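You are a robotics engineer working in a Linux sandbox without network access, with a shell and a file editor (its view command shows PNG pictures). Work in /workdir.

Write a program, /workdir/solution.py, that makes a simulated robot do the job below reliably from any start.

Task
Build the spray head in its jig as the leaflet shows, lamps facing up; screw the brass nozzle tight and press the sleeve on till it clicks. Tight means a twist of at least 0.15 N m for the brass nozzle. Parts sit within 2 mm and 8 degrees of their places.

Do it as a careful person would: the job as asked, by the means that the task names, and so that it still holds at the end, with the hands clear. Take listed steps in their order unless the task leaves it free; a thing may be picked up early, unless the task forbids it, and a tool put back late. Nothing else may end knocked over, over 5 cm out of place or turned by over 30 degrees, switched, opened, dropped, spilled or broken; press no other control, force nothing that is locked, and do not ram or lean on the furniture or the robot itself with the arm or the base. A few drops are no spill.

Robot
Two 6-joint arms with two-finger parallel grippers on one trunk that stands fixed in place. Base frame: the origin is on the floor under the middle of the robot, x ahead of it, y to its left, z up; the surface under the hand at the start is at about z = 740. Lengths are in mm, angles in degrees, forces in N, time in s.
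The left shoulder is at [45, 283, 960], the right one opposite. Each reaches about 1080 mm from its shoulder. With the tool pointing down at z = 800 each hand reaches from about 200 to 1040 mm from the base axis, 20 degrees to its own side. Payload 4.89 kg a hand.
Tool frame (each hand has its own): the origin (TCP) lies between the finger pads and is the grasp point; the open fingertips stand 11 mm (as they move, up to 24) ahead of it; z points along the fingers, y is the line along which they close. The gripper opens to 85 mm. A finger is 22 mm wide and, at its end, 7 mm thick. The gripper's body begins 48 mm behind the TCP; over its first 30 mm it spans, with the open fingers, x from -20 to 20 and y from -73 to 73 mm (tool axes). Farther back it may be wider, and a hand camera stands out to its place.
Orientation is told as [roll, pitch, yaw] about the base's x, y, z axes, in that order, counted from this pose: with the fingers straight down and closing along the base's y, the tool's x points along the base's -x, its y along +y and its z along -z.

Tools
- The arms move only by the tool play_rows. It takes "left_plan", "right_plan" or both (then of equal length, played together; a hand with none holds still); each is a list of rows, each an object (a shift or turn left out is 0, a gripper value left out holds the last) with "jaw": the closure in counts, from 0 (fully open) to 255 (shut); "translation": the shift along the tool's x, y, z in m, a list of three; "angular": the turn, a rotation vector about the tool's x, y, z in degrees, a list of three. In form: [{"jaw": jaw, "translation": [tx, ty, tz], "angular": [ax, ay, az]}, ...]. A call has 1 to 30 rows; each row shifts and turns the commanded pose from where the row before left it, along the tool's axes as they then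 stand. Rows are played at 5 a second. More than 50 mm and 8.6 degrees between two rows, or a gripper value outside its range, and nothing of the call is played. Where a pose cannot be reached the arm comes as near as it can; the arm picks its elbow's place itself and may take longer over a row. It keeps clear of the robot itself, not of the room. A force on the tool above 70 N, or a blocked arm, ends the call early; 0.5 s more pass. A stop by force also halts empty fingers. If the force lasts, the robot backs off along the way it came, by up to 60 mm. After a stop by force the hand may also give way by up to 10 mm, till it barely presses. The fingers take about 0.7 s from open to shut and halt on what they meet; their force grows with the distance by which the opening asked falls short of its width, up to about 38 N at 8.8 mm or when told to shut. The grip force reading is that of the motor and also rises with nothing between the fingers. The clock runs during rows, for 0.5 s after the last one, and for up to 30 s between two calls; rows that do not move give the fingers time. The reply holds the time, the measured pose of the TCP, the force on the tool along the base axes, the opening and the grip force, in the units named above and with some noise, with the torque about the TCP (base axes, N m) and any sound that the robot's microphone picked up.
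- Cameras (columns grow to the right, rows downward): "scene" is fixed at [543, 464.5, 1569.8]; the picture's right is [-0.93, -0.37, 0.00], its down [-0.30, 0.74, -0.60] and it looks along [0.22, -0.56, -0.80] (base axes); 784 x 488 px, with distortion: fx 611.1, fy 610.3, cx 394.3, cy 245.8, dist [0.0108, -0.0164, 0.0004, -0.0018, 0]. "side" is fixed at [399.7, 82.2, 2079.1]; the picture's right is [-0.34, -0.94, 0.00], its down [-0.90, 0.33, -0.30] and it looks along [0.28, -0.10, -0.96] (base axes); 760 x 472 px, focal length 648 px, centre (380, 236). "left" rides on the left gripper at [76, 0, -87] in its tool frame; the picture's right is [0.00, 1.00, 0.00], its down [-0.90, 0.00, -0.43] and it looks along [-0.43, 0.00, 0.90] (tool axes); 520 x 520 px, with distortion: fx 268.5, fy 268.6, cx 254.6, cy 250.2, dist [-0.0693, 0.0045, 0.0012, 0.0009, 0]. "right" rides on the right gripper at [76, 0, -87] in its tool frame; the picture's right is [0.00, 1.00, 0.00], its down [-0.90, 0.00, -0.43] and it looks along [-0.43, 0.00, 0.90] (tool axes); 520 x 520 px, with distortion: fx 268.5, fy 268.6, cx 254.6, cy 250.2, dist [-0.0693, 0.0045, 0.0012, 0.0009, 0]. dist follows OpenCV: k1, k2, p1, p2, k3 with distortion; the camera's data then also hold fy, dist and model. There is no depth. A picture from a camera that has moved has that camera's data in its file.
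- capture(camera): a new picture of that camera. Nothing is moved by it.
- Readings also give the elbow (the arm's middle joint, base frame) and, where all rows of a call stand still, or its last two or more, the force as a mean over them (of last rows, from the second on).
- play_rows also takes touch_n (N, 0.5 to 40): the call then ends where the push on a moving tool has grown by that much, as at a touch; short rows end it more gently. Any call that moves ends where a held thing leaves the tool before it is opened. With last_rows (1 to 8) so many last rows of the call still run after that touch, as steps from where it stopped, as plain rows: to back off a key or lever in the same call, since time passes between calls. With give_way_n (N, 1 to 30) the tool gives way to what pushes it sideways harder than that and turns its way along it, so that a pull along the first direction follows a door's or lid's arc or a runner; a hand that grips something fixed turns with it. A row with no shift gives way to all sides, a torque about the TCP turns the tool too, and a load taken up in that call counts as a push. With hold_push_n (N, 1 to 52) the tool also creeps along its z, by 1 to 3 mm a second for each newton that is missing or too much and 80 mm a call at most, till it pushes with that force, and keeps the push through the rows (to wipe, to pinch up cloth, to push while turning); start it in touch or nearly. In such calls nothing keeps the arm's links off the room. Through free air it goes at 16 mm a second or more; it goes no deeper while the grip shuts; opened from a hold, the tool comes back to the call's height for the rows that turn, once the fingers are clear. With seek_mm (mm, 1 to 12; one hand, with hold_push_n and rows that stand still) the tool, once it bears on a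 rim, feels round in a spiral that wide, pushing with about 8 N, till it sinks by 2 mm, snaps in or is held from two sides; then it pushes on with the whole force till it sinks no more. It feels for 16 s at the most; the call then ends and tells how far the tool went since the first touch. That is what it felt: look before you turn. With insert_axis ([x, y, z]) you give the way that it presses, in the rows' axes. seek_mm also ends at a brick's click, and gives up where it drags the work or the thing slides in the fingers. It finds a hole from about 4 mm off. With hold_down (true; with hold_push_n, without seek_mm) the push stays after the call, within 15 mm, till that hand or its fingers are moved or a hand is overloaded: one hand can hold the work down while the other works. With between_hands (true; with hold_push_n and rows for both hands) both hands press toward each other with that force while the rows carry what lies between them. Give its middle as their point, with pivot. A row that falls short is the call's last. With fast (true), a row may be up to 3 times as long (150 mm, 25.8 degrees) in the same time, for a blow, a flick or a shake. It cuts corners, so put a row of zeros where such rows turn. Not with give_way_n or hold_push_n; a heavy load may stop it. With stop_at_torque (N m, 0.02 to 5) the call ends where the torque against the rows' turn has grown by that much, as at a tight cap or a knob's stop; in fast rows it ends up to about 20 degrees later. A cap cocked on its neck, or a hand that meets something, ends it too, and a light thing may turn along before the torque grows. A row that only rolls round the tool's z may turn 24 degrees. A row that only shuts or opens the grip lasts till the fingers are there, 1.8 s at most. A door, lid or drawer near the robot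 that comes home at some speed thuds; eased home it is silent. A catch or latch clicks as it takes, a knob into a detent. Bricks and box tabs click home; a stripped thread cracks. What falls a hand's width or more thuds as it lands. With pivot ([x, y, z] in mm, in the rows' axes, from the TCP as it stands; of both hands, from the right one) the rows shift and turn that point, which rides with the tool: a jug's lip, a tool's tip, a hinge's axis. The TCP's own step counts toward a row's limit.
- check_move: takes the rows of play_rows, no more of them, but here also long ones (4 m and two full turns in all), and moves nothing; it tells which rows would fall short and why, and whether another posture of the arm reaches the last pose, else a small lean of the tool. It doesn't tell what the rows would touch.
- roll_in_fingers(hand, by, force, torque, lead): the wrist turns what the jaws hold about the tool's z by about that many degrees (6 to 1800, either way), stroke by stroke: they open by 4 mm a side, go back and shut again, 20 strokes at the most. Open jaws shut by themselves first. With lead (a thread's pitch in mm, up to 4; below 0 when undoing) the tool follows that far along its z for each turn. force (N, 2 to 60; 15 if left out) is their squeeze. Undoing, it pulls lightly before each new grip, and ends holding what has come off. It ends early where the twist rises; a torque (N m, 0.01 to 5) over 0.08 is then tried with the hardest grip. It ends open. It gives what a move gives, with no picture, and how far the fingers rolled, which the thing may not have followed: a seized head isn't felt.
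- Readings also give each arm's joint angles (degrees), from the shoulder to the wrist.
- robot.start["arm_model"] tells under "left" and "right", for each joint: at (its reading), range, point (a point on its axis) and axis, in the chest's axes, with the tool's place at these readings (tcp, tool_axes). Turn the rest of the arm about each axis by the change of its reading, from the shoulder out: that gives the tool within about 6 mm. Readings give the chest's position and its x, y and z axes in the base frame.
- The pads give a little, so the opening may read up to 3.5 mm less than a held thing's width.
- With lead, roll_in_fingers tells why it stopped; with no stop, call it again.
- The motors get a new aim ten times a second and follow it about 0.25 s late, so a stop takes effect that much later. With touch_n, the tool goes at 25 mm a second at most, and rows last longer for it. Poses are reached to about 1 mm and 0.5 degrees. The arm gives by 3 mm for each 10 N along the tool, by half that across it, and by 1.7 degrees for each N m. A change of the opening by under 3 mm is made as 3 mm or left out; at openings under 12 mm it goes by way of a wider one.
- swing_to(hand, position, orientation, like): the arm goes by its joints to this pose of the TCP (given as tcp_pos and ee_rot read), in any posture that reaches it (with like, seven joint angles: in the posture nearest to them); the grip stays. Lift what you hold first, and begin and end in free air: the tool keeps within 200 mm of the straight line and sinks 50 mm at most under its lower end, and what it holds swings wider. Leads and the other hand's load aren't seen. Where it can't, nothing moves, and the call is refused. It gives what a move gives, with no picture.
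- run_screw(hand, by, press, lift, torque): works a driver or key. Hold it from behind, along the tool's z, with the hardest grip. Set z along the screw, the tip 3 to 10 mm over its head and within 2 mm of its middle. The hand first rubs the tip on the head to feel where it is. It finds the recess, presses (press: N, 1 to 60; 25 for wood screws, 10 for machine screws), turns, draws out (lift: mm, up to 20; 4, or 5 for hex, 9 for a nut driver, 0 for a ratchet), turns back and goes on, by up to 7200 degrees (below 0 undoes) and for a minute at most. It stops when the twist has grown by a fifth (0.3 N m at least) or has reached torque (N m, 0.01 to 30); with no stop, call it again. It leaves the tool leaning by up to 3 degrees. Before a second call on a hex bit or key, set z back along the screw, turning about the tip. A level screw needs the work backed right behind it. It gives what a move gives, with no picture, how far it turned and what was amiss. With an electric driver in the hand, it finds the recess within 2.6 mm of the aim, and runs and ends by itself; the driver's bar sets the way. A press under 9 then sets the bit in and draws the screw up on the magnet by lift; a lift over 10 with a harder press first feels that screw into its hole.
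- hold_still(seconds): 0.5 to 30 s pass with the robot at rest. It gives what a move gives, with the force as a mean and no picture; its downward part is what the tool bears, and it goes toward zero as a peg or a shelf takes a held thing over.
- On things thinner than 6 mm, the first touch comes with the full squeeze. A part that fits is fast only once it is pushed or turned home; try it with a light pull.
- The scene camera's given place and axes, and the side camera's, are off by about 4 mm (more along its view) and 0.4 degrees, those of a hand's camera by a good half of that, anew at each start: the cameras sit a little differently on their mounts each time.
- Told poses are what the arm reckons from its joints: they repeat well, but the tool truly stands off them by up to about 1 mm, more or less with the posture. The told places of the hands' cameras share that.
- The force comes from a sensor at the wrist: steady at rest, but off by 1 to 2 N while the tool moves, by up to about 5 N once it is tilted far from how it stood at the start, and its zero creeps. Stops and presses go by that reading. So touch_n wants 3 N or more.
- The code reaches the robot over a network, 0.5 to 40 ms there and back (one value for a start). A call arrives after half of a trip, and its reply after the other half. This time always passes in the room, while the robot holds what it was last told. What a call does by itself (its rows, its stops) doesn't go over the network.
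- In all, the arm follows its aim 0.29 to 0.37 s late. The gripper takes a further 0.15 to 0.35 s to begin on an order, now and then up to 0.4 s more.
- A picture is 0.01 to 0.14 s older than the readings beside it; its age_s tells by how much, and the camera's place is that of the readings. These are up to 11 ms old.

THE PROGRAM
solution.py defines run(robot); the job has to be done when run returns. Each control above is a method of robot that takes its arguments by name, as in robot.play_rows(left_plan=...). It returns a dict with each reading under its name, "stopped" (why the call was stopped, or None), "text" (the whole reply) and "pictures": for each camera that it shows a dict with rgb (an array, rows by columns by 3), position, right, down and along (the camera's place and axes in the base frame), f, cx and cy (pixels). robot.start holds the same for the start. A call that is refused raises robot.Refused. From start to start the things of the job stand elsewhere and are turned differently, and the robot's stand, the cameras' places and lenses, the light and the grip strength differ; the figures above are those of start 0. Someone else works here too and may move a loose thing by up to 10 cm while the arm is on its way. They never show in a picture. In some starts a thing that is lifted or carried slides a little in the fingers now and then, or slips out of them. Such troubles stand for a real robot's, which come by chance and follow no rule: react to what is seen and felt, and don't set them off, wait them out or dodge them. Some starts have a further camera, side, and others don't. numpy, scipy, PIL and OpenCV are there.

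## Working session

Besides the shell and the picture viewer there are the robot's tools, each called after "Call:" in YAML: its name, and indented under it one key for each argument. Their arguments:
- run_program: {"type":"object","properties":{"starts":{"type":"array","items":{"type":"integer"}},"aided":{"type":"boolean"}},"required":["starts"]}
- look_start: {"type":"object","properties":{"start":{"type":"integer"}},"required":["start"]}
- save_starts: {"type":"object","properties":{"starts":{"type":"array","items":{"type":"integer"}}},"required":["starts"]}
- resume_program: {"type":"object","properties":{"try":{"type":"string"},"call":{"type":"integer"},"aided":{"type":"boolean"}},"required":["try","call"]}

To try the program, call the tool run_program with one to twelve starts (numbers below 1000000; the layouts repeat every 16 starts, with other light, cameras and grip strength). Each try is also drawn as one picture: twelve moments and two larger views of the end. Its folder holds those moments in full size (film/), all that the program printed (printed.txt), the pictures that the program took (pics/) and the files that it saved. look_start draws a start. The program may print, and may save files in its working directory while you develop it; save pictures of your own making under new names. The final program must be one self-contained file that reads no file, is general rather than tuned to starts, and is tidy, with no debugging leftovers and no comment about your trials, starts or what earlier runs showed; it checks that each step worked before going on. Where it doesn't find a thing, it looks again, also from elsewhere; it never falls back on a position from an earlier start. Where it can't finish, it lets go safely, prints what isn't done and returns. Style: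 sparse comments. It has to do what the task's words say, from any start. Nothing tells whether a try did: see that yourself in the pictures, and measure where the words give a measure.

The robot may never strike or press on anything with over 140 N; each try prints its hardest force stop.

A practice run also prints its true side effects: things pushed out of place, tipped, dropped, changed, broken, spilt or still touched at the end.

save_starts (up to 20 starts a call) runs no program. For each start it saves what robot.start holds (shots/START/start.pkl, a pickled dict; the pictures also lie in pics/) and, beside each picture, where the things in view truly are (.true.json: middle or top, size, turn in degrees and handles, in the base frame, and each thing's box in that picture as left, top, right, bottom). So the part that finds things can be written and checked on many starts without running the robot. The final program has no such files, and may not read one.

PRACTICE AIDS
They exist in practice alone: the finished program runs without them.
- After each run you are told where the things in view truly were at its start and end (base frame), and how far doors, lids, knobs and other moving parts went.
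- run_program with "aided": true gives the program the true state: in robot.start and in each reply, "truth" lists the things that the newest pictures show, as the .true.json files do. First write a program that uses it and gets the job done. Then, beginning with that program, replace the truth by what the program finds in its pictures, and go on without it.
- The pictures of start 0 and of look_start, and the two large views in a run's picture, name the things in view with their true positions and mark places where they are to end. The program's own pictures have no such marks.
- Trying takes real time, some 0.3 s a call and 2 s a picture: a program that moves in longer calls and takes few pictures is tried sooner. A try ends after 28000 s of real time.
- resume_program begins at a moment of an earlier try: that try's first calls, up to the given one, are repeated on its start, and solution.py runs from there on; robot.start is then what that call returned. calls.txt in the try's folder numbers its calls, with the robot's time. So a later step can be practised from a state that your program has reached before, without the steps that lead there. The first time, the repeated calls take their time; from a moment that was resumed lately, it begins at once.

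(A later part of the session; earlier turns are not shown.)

View /tmp/m0.png

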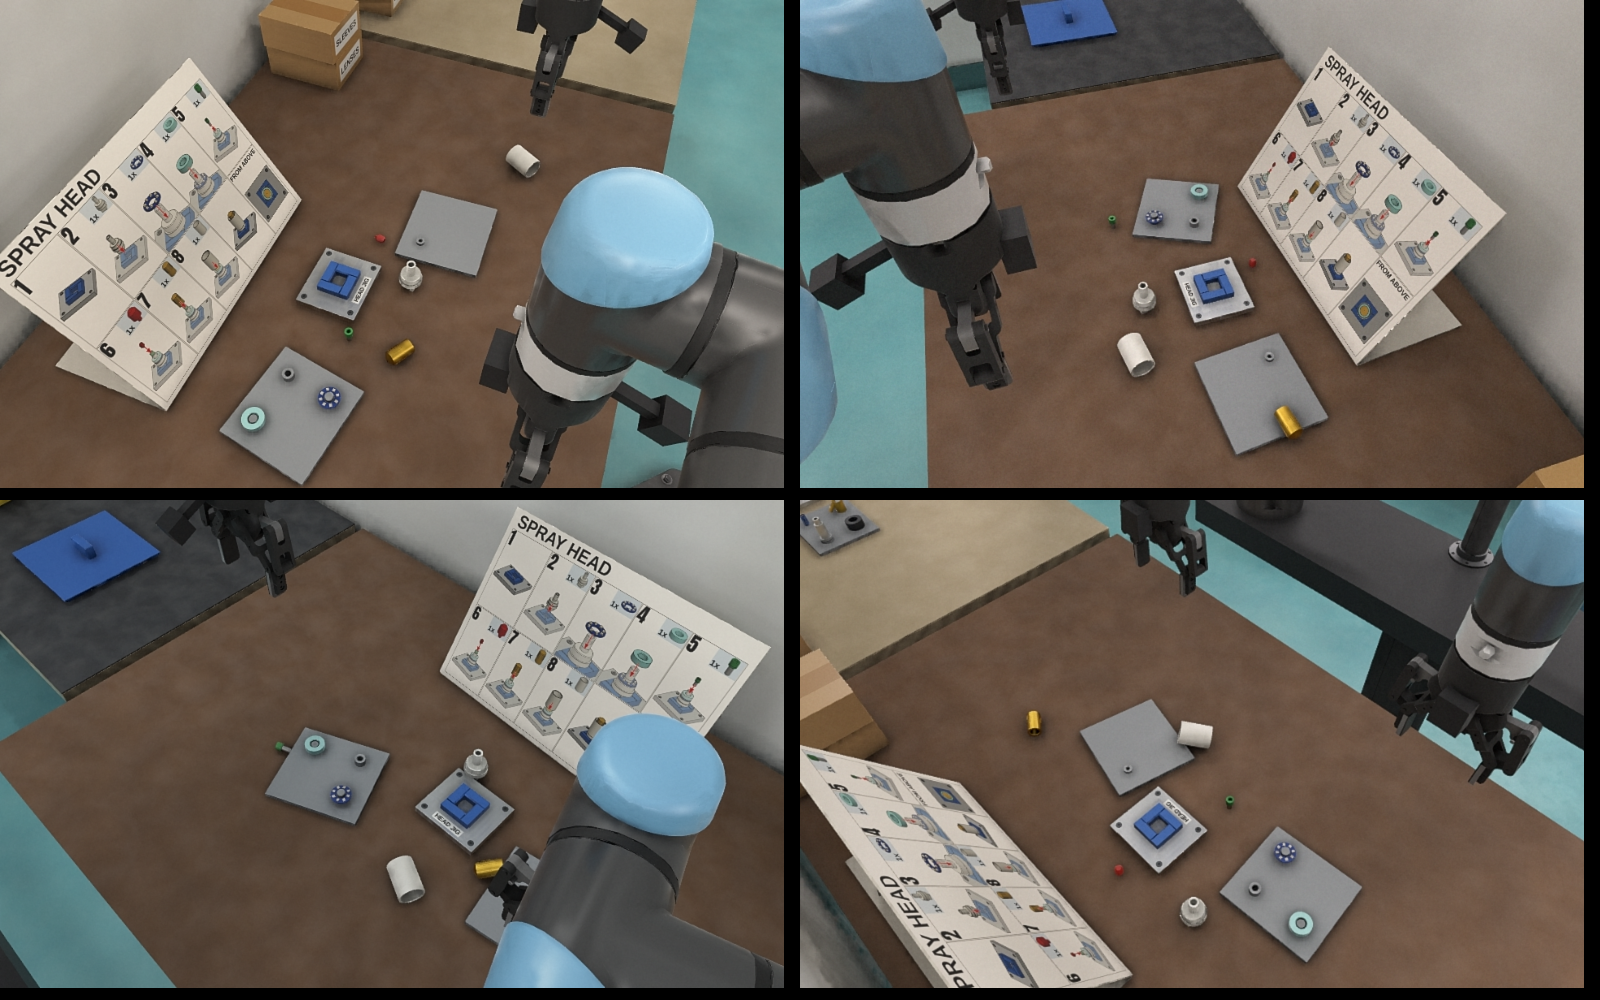

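View /tmp/m1.png

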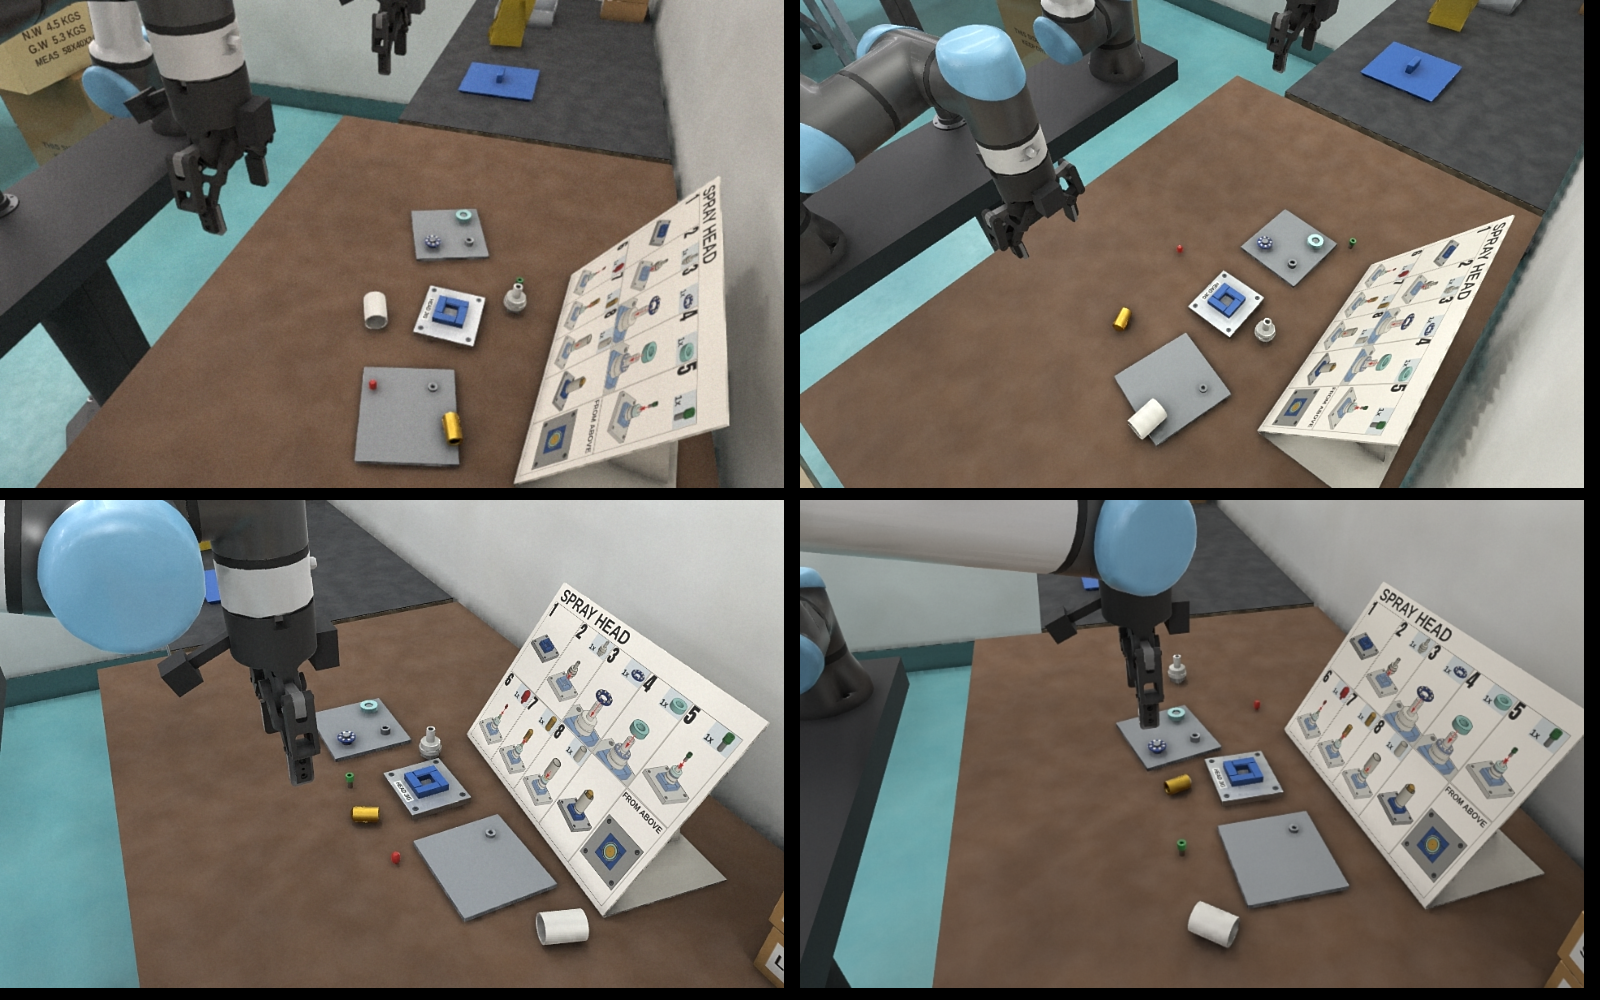

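View /tmp/m2.png

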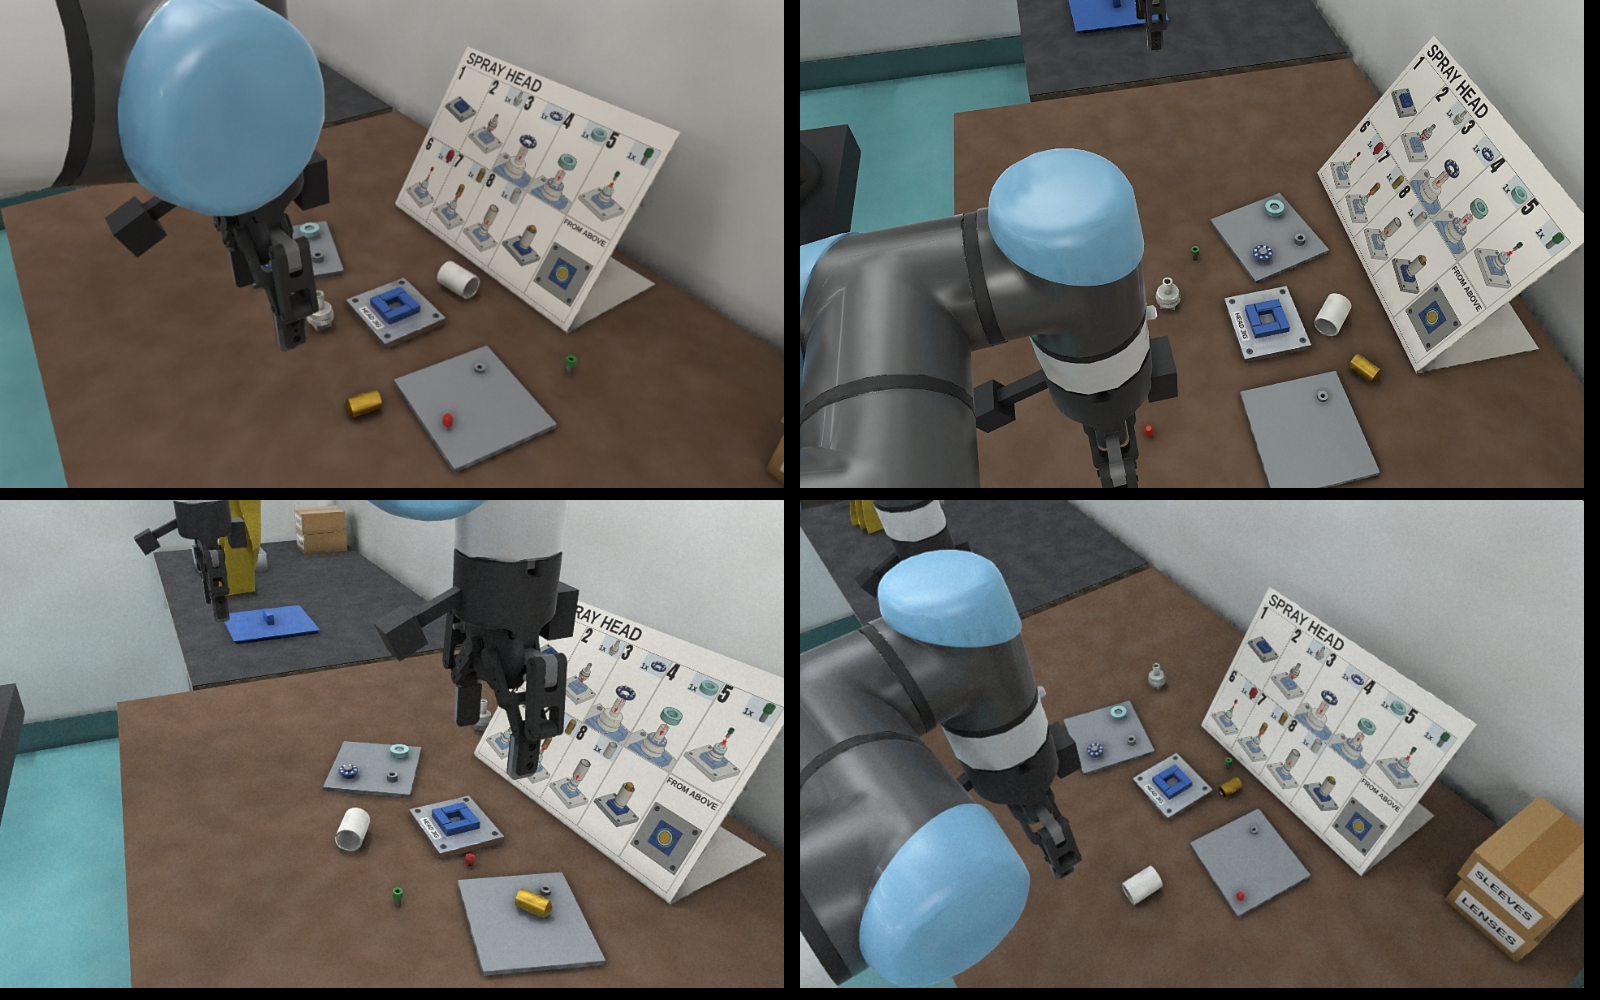

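View /tmp/m3.png

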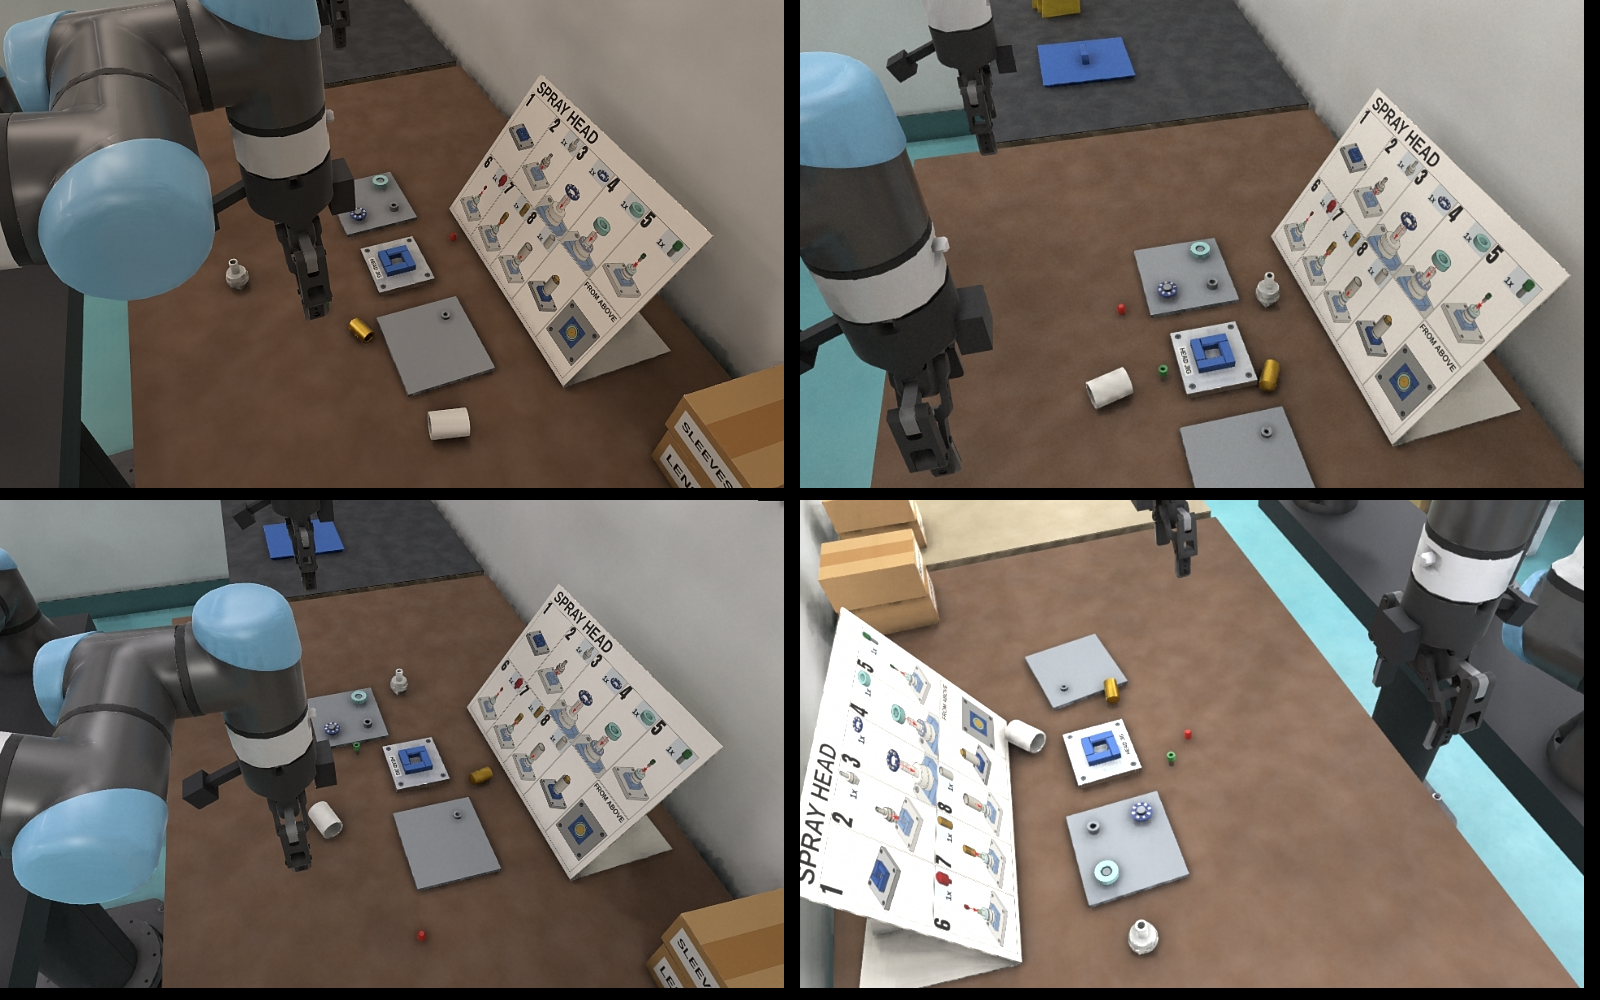

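```bash
mkdir -p /workdir/dev && cd /workdir && cat > dev/lib0.py <<'EOF'
import time
import numpy as np
import cv2
from scipy.spatial.transform import Rotation as Rot

R0 = np.diag([-1.0, 1.0, -1.0])
def rot(rpy):
    return Rot.from_euler('xyz', rpy, degrees=True).as_matrix() @ R0
def rpy(R):
    return Rot.from_matrix(R @ R0).as_euler('xyz', degrees=True)
def unit(v):
    v = np.asarray(v, float); return v / np.linalg.norm(v)

class Arm:
    def __init__(s, w, name):
        s.w, s.name = w, name
    @property
    def p(s): return np.array(s.w.last[s.name + '_tcp_pos'], float)
    @property
    def R(s): return rot(s.w.last[s.name + '_ee_rot'])
    def rows(s, p, R, p0=None, R0_=None, step=45.0, turn=8.0, jaw=None):
        p0 = s.p if p0 is None else p0
        Ra = s.R if R0_ is None else R0_
        p = np.asarray(p, float)
        rv = Rot.from_matrix(Ra.T @ R).as_rotvec()
        n = int(max(1, np.ceil(np.linalg.norm(p - p0) / step), np.ceil(np.degrees(np.linalg.norm(rv)) / turn)))
        out = []
        for i in range(n):
            Ri = Ra @ Rot.from_rotvec(rv * i / n).as_matrix()
            r = dict(translation=list(map(float, Ri.T @ (p - p0) / n / 1000)), angular=list(map(float, np.degrees(rv) / n)))
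            if jaw is not None: r['jaw'] = jaw
            out.append(r)
        return out
    def play(s, rows, **kw):
        for i in range(0, len(rows), 30):
            t = time.time()
            r = s.w.robot.play_rows(**{s.name + '_plan': rows[i:i + 30]}, **kw)
            s.w.last = r
            if r['stopped']:
                print('stopped', r['stopped']); break
        return r
    def go(s, p, R=None, step=45.0, jaw=None, **kw):
        R = s.R if R is None else R
        r = s.play(s.rows(p, R, step=step, jaw=jaw), **kw)
        print(s.name, 'go', np.round(p, 1), np.round(rpy(R), 1), '->', s.p, r[s.name + '_ee_rot'], 'F', r[s.name + '_contact_force'], 'open', r[s.name + '_opening'], r[s.name+'_grip_force'], 'pics', list(r.get('pictures', {})))
        return r
    def jaw(s, j, n=1):
        r = s.play([dict(jaw=j)] * n)
        print(s.name, 'jaw', j, r[s.name + '_opening'], r[s.name + '_grip_force'], r[s.name + '_contact_force'])
        return r
    def snap(s):
        r = s.w.robot.capture(camera=s.name)
        return r['pictures'][s.name]

class World:
    def __init__(s, robot):
        s.robot = robot; s.last = robot.start
        s.L = Arm(s, 'left'); s.R = Arm(s, 'right')

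CAM = np.array([76.0, 0, -87]); ALONG = unit([-0.43, 0, 0.903])
def view_pose(target, dist, R):
    return np.asarray(target, float) - R @ (CAM + ALONG * dist)
EOF
cat > dev/e1.py <<'EOF'
def run(robot):
    w = World(robot); L, R = w.L, w.R
    print([m for m in dir(robot) if not m.startswith('_')])
    print(robot.start.get('truth'))
    r = R.go([500, -400, 1040], rot([0,0,0]))
    print(r['text']); print(list(r))
    # leaflet
    Rv = rot([0, -35, 0])
    for y in (150, 0, -120):
        L.go(view_pose([1010, y, 880], 230, Rv), Rv); L.snap()
    r = robot.capture(camera='scene'); print(r['text'], list(r))
    Rv = rot([0, 0, 0])
    L.go([700, 0, 950], Rv); L.snap()
    for t in ([729,-52,770],[810,0,760],[761,179,760],[844,245,756],[778,76,752],[698,75,751]):
        L.go(np.array(t)+[0,0,70], Rv); L.snap()
EOF
cat dev/lib0.py dev/e1.py > solution.py
```

```text
(no output)
```

Call:
run_program:
  starts: [0]
  aided: true

```text
start 0: the program ran to its end; ended at 18 s after 22 calls; force stops 0; side effects: none; picture: runs/002_start0/film.png
truly, at the start (base frame, mm): head body middle [729.0, -52.0, 768.0], turned 79.0 degrees; lamp ring middle [761.0, 179.0, 760.0], turned -99.0 degrees; lens ring middle [844.0, 245.0, 756.0], turned -99.0 degrees; strainer middle [778.0, 76.0, 752.0], turned 70.0 degrees; swirl core middle [810.0, -115.0, 746.0], turned 82.0 degrees; brass nozzle middle [698.0, 75.0, 751.0], turned 128.0 degrees; head sleeve middle [630.0, -372.0, 759.0], turned -121.0 degrees; kitting board middle [708.0, -173.0, 747.0], turned -87.0 degrees; kitting board middle [802.0, 211.0, 752.0], turned -99.0 degrees
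truly, at the end (base frame, mm): head body middle [729.0, -52.0, 768.0], turned 79.0 degrees; lamp ring middle [761.0, 179.0, 760.0], turned -99.0 degrees; lens ring middle [844.0, 245.0, 756.0], turned -99.0 degrees; strainer middle [778.0, 76.0, 752.0], turned 70.0 degrees; swirl core middle [810.0, -115.0, 746.0], turned 82.0 degrees; brass nozzle middle [698.0, 75.0, 751.0], turned 128.0 degrees; head sleeve middle [630.0, -372.0, 759.0], turned -121.0 degrees; kitting board middle [802.0, 211.0, 752.0], turned -99.0 degrees; kitting board middle [708.0, -173.0, 747.0], turned -87.0 degrees; leaflet middle [1066.0, 68.0, 873.0], turned -89.0 degrees
.2, 0.0] F [-0.4, -0.1, -0.1] open 85.3 0.1 pics []
t: 1.8
left_tcp_pos: [508.3, 235.2, 1040.3]
left_ee_rot: [-0.1, 0.0, -0.2]
left_contact_force: [0.0, -0.5, 0.4]
left_wrist_torque: [0.07, 0.03, -0.01]
left_opening: 85.3
left_grip_force: 0.2
left_joint angles: [6.3, -1.7, 0.0, 106.8, 105.2, 89.9, 6.1]
left_elbow: [46.9, 413.8, 1385.0]
right_tcp_pos: [499.8, -399.6, 1039.9]
right_ee_rot: [0.2, -0.2, 0.0]
right_contact_force: [-0.4, -0.1, -0.1]
right_wrist_torque: [0.02, -0.04, 0.0]
right_opening: 85.3
right_grip_force: 0.1
right_joint angles: [-15.2, -8.2, 0.0, 112.9, 104.7, 89.8, -15.2]
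right_elbow: [3.1, -397.0, 1381.0]
right joints allow a turn about the tool's z of: [190.0, -160.0]
chest position: [0.2, -0.0, 959.9]
chest axes: [[1.0, -0.0001, 0.0], [0.0001, 1.0, 0.0], [0.0, 0.0, 1.0]]
['stopped', 'text', 't', 'left_tcp_pos', 'left_ee_rot', 'left_contact_force', 'left_wrist_torque', 'left_opening', 'left_grip_force', 'left_joint angles', 'left_elbow', 'right_tcp_pos', 'right_ee_rot', 'right_contact_force', 'right_wrist_torque', 'right_opening', 'right_grip_force', 'right_joint angles', 'right_elbow', "right joints allow a turn about the tool's z of", 'chest position', 'chest axes', 'truth', 'pictures']
left go [922.  150.  965.7] [  0. -35.   0.] -> [922.3 150.2 965.9] [0.1, -34.8, 0.0] F [-2.1, 0.2, 1.6] open 85.3 0.0 pics []
left go [922.    0.  965.7] [  0. -35.   0.] -> [922.1   1.  964.9] [0.1, -34.9, 0.1] F [-2.4, 0.8, 1.7] open 85.3 0.1 pics []
left go [ 922.  -120.   965.7] [  0. -35.   0.] -> [ 920.5 -116.1  966.2] [0.0, -35.4, -0.1] F [-1.5, -0.3, 2.0] open 85.3 0.1 pics []
taken ['stopped', 'text', 'taken', 'truth', 'pictures']
left go [700   0 950] [0. 0. 0.] -> [7.000e+02 5.000e-01 9.493e+02] [-0.2, -0.2, -0.1] F [-0.5, -0.8, 1.2] open 85.3 0.1 pics []
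left go [729 -52 840] [0. 0. 0.] -> [729.1 -52.4 840.6] [0.2, 0.4, -0.1] F [0.0, -0.7, 0.1] open 85.3 0.0 pics []
left go [810   0 830] [0. 0. 0.] -> [8.097e+02 6.000e-01 8.300e+02] [-0.2, -0.2, -0.1] F [-0.7, -0.9, 0.8] open 85.3 0.1 pics []
left go [761 179 830] [0. 0. 0.] -> [760.6 179.1 830.8] [-0.2, -0.3, 0.4] F [0.6, -0.8, 0.4] open 85.3 0.0 pics []
left go [844 245 826] [0. 0. 0.] -> [844.2 244.5 825.1] [0.2, 0.6, -0.2] F [-0.4, 0.7, 0.3] open 85.3 0.0 pics []
left go [778  76 822] [0. 0. 0.] -> [778.2  76.4 821.5] [0.2, -0.2, -0.1] F [0.2, 0.1, 0.4] open 85.3 0.0 pics []
left go [698  75 821] [0. 0. 0.] -> [697.9  75.1 820.6] [0.0, -0.4, -0.1] F [0.9, 0.0, 0.2] open 85.3 0.1 pics []
```

```bash
cd /workdir/runs/002_start0; ls . pics; head -c 1500 printed.txt; cat calls.txt | cut -c1-200 | head -30
```

```text
.:
calls.txt
film
film.png
pics
printed.txt
solution.py

pics:
000_left.json
000_left.png
000_right.json
000_right.png
000_scene.json
000_scene.png
000_side.json
000_side.png
003_left.json
003_left.png
006_left.json
006_left.png
008_left.json
008_left.png
009_scene.json
009_scene.png
011_left.json
011_left.png
013_left.json
013_left.png
015_left.json
015_left.png
018_left.json
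018_left.png
020_left.json
020_left.png
022_left.json
022_left.png
024_left.json
024_left.png
['Refused', 'start']
[{'name': 'head body', 'centre': [729.0, -52.0, 768.0], 'size': [36.0, 36.0, 56.0], 'yaw': 79.0, 'tilt': 0, 'foot_top_z': [740.0, 796.0]}, {'name': 'lamp ring', 'centre': [761.0, 179.0, 760.0], 'size': [32.0, 32.0, 4.0], 'yaw': -99.0, 'tilt': 0, 'foot_top_z': [758.0, 762.0]}, {'name': 'lens ring', 'centre': [844.0, 245.0, 756.0], 'size': [32.0, 32.0, 9.0], 'yaw': -99.0, 'tilt': 0, 'foot_top_z': [752.0, 761.0]}, {'name': 'strainer', 'centre': [778.0, 76.0, 752.0], 'size': [12.0, 12.0, 25.0], 'yaw': 70.0, 'tilt': 0, 'foot_top_z': [740.0, 765.0]}, {'name': 'swirl core', 'centre': [810.0, -115.0, 746.0], 'size': [12.0, 12.0, 18.0], 'yaw': 82.0, 'tilt': 90, 'foot_top_z': [738.0, 754.0]}, {'name': 'brass nozzle', 'centre': [698.0, 75.0, 751.0], 'size': [23.0, 23.0, 42.0], 'yaw': 128.0, 'tilt': 90, 'foot_top_z': [740.0, 763.0]}, {'name': 'head sleeve', 'centre': [630.0, -372.0, 759.0], 'size': [38.0, 38.0, 52.0], 'yaw': -121.0, 'tilt': 90, 'foot_top_z': [733.0, 785.0]}, {'name': 'kitting board', 'centre': [708.0, -173.0, 747.0], 'size': [150.0, 140.0, 14.0], 'yaw': -87.0, 'tilt': 0, 'foot_top_z': [740.0, 753.0]}, {'name': 'kitting board', 'centre': [802.0, 211.0, 752.0], 'size': [150.0, 140.0, 25.0], 'yaw': -99.0, 'tilt': 0, 'foot_top_z': [740.0, 765.0]}]
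right go [ 500 -400 1040] [0. 0. 0.] -> [ 499.8 -399.6 1039.9] [0.2, -0.2, 0.0] F [-0.4, -0.1, -0.1] open 85.3 0.1 pics []
t: 1.8
left_tcp_pos: [508.3, 235.2, 1040.3]
left_ee_rot: [-0.1, 0.0, -0.2]
left_contact1 1.8 s play_rows
2 4.4 s play_rows
3 4.4 s capture
4 5.9 s play_rows
5 5.9 s capture
6 7.1 s play_rows
7 7.2 s capture
8 7.2 s capture
9 9.3 s play_rows
10 9.3 s capture
11 10.6 s play_rows
12 10.6 s capture
13 11.8 s play_rows
14 11.9 s capture
15 13.5 s play_rows
16 13.5 s capture
17 14.8 s play_rows
18 14.8 s capture
19 16.5 s play_rows
20 16.5 s capture
21 17.5 s play_rows
22 17.6 s capture
```

```bash
cd /workdir; cat > dev/mont.py <<'EOF'
import sys
from PIL import Image, ImageDraw
# usage: mont.py out cols scale [crop=l,t,r,b] [rot=180] files...
out, cols, scale = sys.argv[1], int(sys.argv[2]), float(sys.argv[3])
args = sys.argv[4:]; crop=None; rot=0
while '=' in args[0]:
    k,v=args.pop(0).split('=')
    if k=='crop': crop=tuple(map(int,v.split(',')))
    if k=='rot': rot=int(v)
ims=[]
for f in args:
    im=Image.open(f).convert('RGB')
    if crop: im=im.crop(crop)
    if rot: im=im.rotate(rot)
    im=im.resize((int(im.width*scale),int(im.height*scale)),Image.LANCZOS)
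    ImageDraw.Draw(im).text((3,3),'/'.join(f.split('/')[-3::2]),fill=(255,255,0))
    ims.append(im)
w=max(i.width for i in ims);h=max(i.height for i in ims)
W=Image.new('RGB',(w*cols,h*((len(ims)+cols-1)//cols)))
for k,im in enumerate(ims): W.paste(im,((k%cols)*w,(k//cols)*h))
W.save(out)
EOF
P=runs/002_start0/pics; python3 dev/mont.py /tmp/a.png 1 3 crop=0,0,520,400 rot=180 $P/006_left.png;  python3 dev/mont.py /tmp/b.png 3 1.1 $P/01[13589]_left.png $P/02[02]_left.png
```

```text
(no output)
```

View /tmp/a.png

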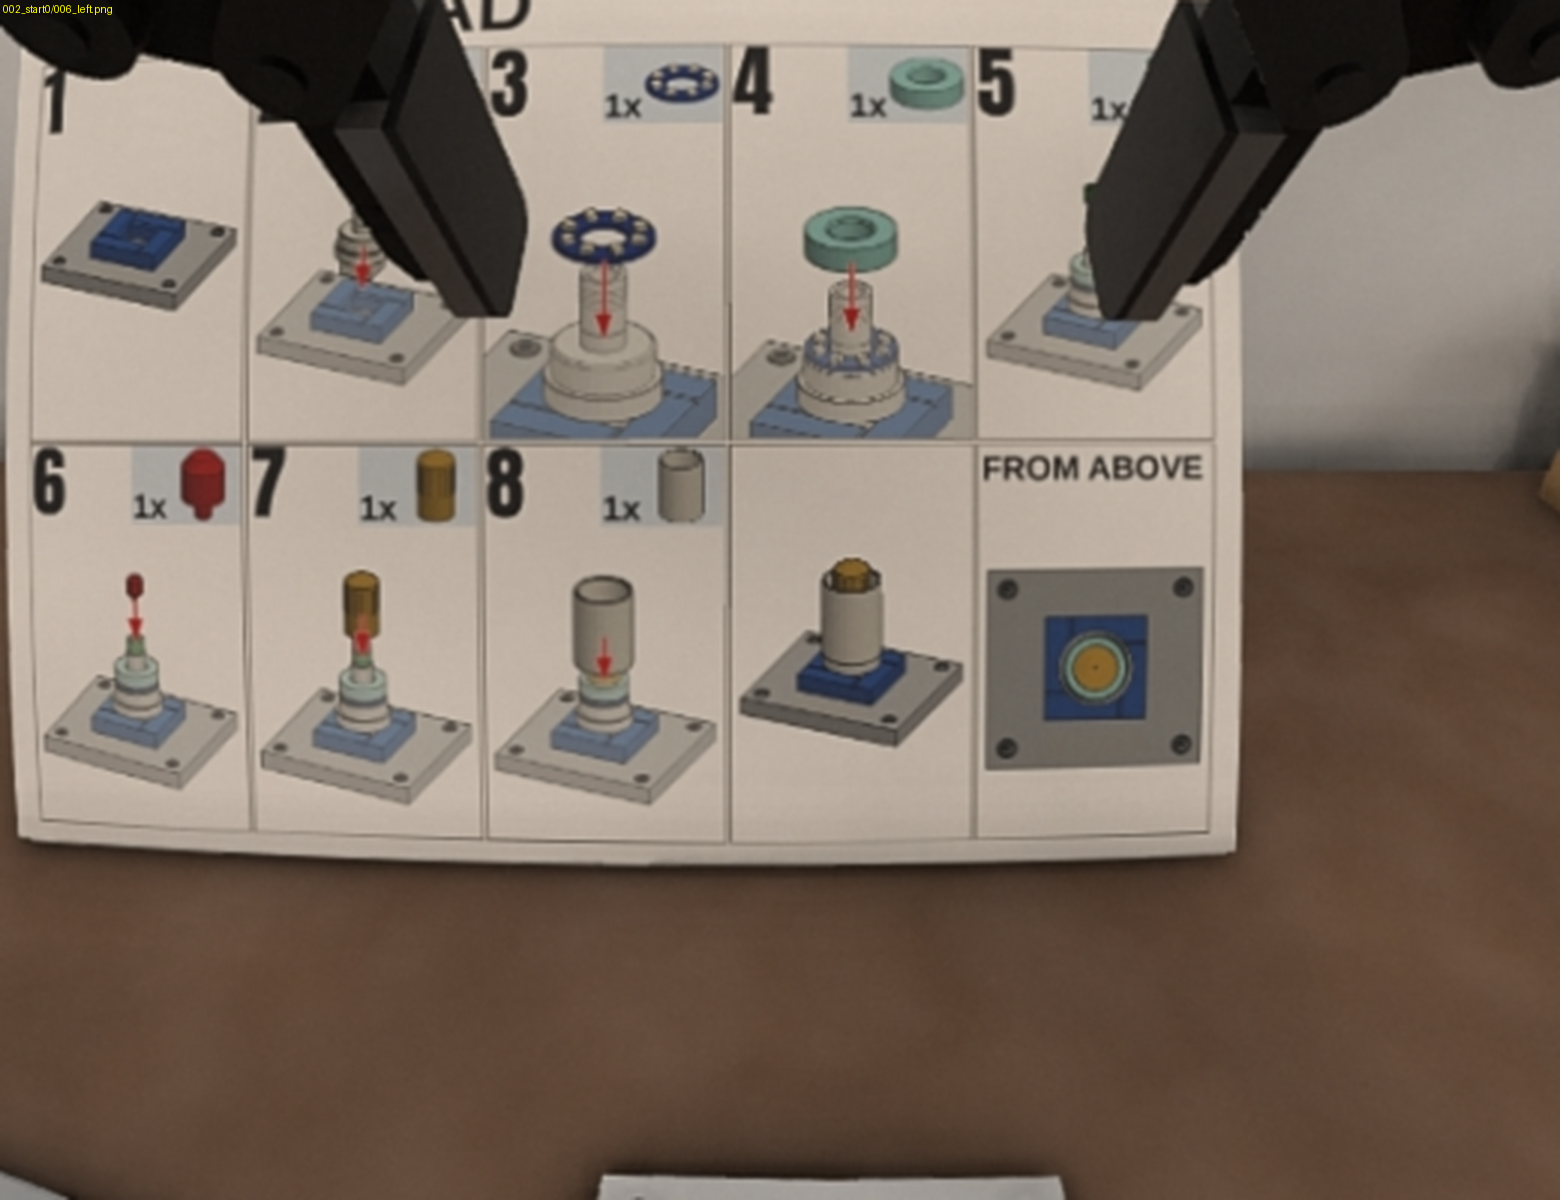

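View /tmp/b.png

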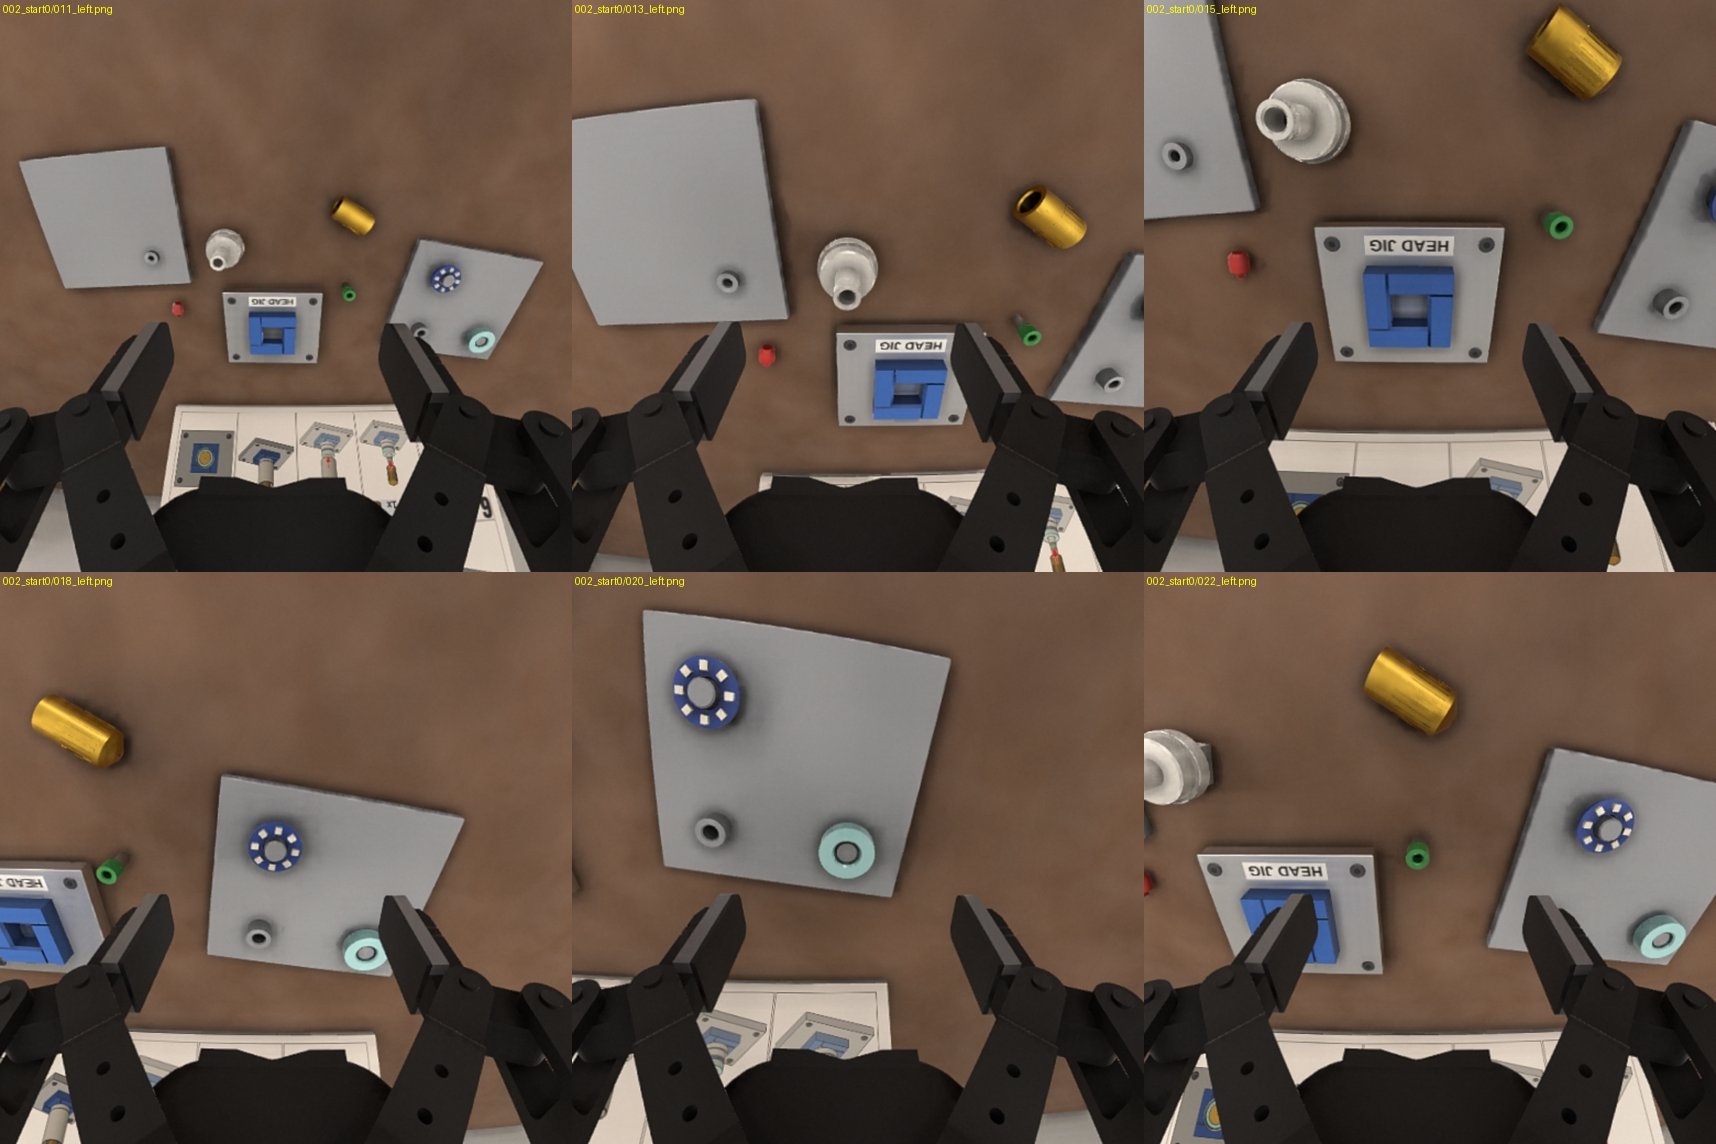

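```bash
cd /workdir; cat > dev/e2.py <<'EOF'
def run(robot):
    np.set_printoptions(suppress=True, precision=2)
    w = World(robot); L, R = w.L, w.R
    R.go([450, -450, 1040], rot([0,0,0]))
    D = rot([0,0,0])
    L.go([550, 150, 800], D)
    for k in range(3): L.go([550, 150, 800], D)
    for d in (0.2,0.2,0.2,0.2,0.5,0.5,-0.5,-0.5,1,1,-1,0,0):
        p=L.p; r=L.play([dict(translation=[0,d/1000,0])]); print(d, L.p-p, r['left_ee_rot'])
    for j in (0, 60, 120, 150, 180, 210, 230, 255):
        L.jaw(j)
        L.go([550,150,772], D)
        r = L.play([dict(translation=[0,0,0.002])]*14, touch_n=4)
        print('TOUCH', j, r['left_opening'], L.p, r['left_contact_force'], r['t'])
        r = robot.hold_still(seconds=0.5); w.last=r; print('   still', L.p, r['left_contact_force'])
        L.go([550,150,780], D)
    print(r['text'])
    L.jaw(0)
    print(robot.check_move(left_plan=L.rows([1200,0,800],D,step=200)))
    # low views
    for t,yaw in (([729,-52,768],0),([729,-52,768],-50),([778,76,752],20),([761,179,756],-20),([698,75,751],-40),([698,75,751],38)):
        Rv = rot([0,-40,yaw]); t=np.array(t,float)
        d = Rot.from_euler('z',yaw,degrees=True).apply([1,0,0])
        p = t - d*10; p[2]=800 if t[2]<760 else 815
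        L.go(p+[0,0,70],Rv); L.go(p,Rv); L.snap(); L.go(p+[0,0,70],Rv)
EOF
cat dev/lib0.py dev/e2.py > solution.py
```

```text
(no output)
```

Call:
run_program:
  starts: [0]
  aided: true

```text
start 0: the program ran to its end; ended at 91 s after 84 calls; force stops 0; side effects: none; picture: runs/003_start0/film.png
truly, at the start (base frame, mm): head body middle [729.0, -52.0, 768.0], turned 79.0 degrees; lamp ring middle [761.0, 179.0, 760.0], turned -99.0 degrees; lens ring middle [844.0, 245.0, 756.0], turned -99.0 degrees; strainer middle [778.0, 76.0, 752.0], turned 70.0 degrees; swirl core middle [810.0, -115.0, 746.0], turned 82.0 degrees; brass nozzle middle [698.0, 75.0, 751.0], turned 128.0 degrees; head sleeve middle [630.0, -372.0, 759.0], turned -121.0 degrees; kitting board middle [708.0, -173.0, 747.0], turned -87.0 degrees; kitting board middle [802.0, 211.0, 752.0], turned -99.0 degrees
truly, at the end (base frame, mm): head body middle [729.0, -52.0, 768.0], turned 79.0 degrees; lamp ring middle [761.0, 179.0, 760.0], turned -99.0 degrees; lens ring middle [844.0, 245.0, 756.0], turned -99.0 degrees; strainer middle [778.0, 76.0, 752.0], turned 70.0 degrees; swirl core middle [810.0, -115.0, 746.0], turned 82.0 degrees; brass nozzle middle [698.0, 75.0, 751.0], turned 128.0 degrees; head sleeve middle [630.0, -372.0, 759.0], turned -121.0 degrees; kitting board middle [802.0, 211.0, 752.0], turned -99.0 degrees; kitting board middle [708.0, -173.0, 747.0], turned -87.0 degrees; leaflet middle [1066.0, 68.0, 873.0], turned -89.0 degrees
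op_z': [740.0, 765.0]}, {'name': 'kitting board', 'centre': [708.0, -173.0, 747.0], 'size': [150.0, 140.0, 14.0], 'yaw': -87.0, 'tilt': 0, 'foot_top_z': [740.0, 753.0]}], 'pictures': {}}
left go [719. -52. 885.] [  0. -40.   0.] -> [719.7 -52.5 886.5] [-0.3, -39.7, 0.4] F [-1.9, 0.6, 1.2] open 85.3 0.1 pics []
left go [719. -52. 815.] [  0. -40.   0.] -> [719.3 -51.5 813.8] [0.5, -40.2, -0.6] F [-1.4, -0.2, 2.1] open 85.3 0.0 pics []
left go [719. -52. 885.] [  0. -40.   0.] -> [718.6 -51.7 884.7] [-0.4, -39.8, 0.5] F [-1.3, 0.2, 1.6] open 85.3 0.2 pics []
left go [722.6 -44.3 885. ] [ -0. -40. -50.] -> [723.2 -43.8 885.4] [0.4, -40.5, -50.4] F [0.9, -1.5, 2.2] open 85.3 0.0 pics []
left go [722.6 -44.3 815. ] [ -0. -40. -50.] -> [721.3 -44.7 815.2] [-0.1, -39.9, -50.1] F [0.3, -1.4, 2.1] open 85.3 0.1 pics []
left go [722.6 -44.3 885. ] [ -0. -40. -50.] -> [723.  -44.3 884.7] [-0.1, -39.8, -49.7] F [0.5, -1.5, 1.4] open 85.3 0.1 pics []
left go [768.6  72.6 870. ] [  0. -40.  20.] -> [769.   72.5 870.3] [0.0, -39.9, 20.1] F [-2.8, 0.0, 1.4] open 85.3 0.0 pics []
left go [768.6  72.6 800. ] [  0. -40.  20.] -> [769.2  72.3 800.2] [0.1, -40.0, 20.0] F [-2.2, 0.7, 2.1] open 85.3 0.1 pics []
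left go [768.6  72.6 870. ] [  0. -40.  20.] -> [768.3  72.8 870. ] [0.1, -39.9, 20.0] F [-2.3, 0.8, 1.1] open 85.3 0.0 pics []
left go [751.6 182.4 870. ] [  0. -40. -20.] -> [752.1 182.9 870.4] [0.2, -40.0, -20.5] F [-0.7, -0.9, 1.8] open 85.3 0.0 pics []
left go [751.6 182.4 800. ] [  0. -40. -20.] -> [751.6 181.5 799.6] [-0.3, -40.4, -19.7] F [-1.3, -0.9, 2.7] open 85.3 0.0 pics []
left go [751.6 182.4 870. ] [  0. -40. -20.] -> [751.9 183.  870.1] [0.2, -39.6, -20.0] F [-1.3, -0.8, 1.4] open 85.3 0.1 pics []
left go [690.3  81.4 870. ] [  0. -40. -40.] -> [690.6  81.  869.8] [0.2, -40.0, -40.1] F [0.8, -0.5, 2.1] open 85.3 0.2 pics []
left go [690.3  81.4 800. ] [  0. -40. -40.] -> [689.5  81.  800.3] [0.0, -40.0, -40.0] F [0.2, -1.2, 1.9] open 85.3 0.0 pics []
left go [690.3  81.4 870. ] [  0. -40. -40.] -> [690.4  81.8 869.9] [0.0, -40.0, -40.0] F [-0.1, -0.9, 1.1] open 85.3 0.0 pics []
left go [690.1  68.8 870. ] [  0. -40.  38.] -> [689.9  69.8 869.7] [-0.6, -39.9, 38.3] F [-2.3, 1.1, 1.0] open 85.3 0.1 pics []
left go [690.1  68.8 800. ] [  0. -40.  38.] -> [690.4  68.7 800.1] [0.1, -40.1, 37.9] F [-2.8, 0.8, 1.4] open 85.3 0.1 pics []
left go [690.1  68.8 870. ] [  0. -40.  38.] -> [690.4  69.  869.7] [0.0, -40.0, 37.8] F [-2.6, 1.1, 0.5] open 85.3 0.1 pics []
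```

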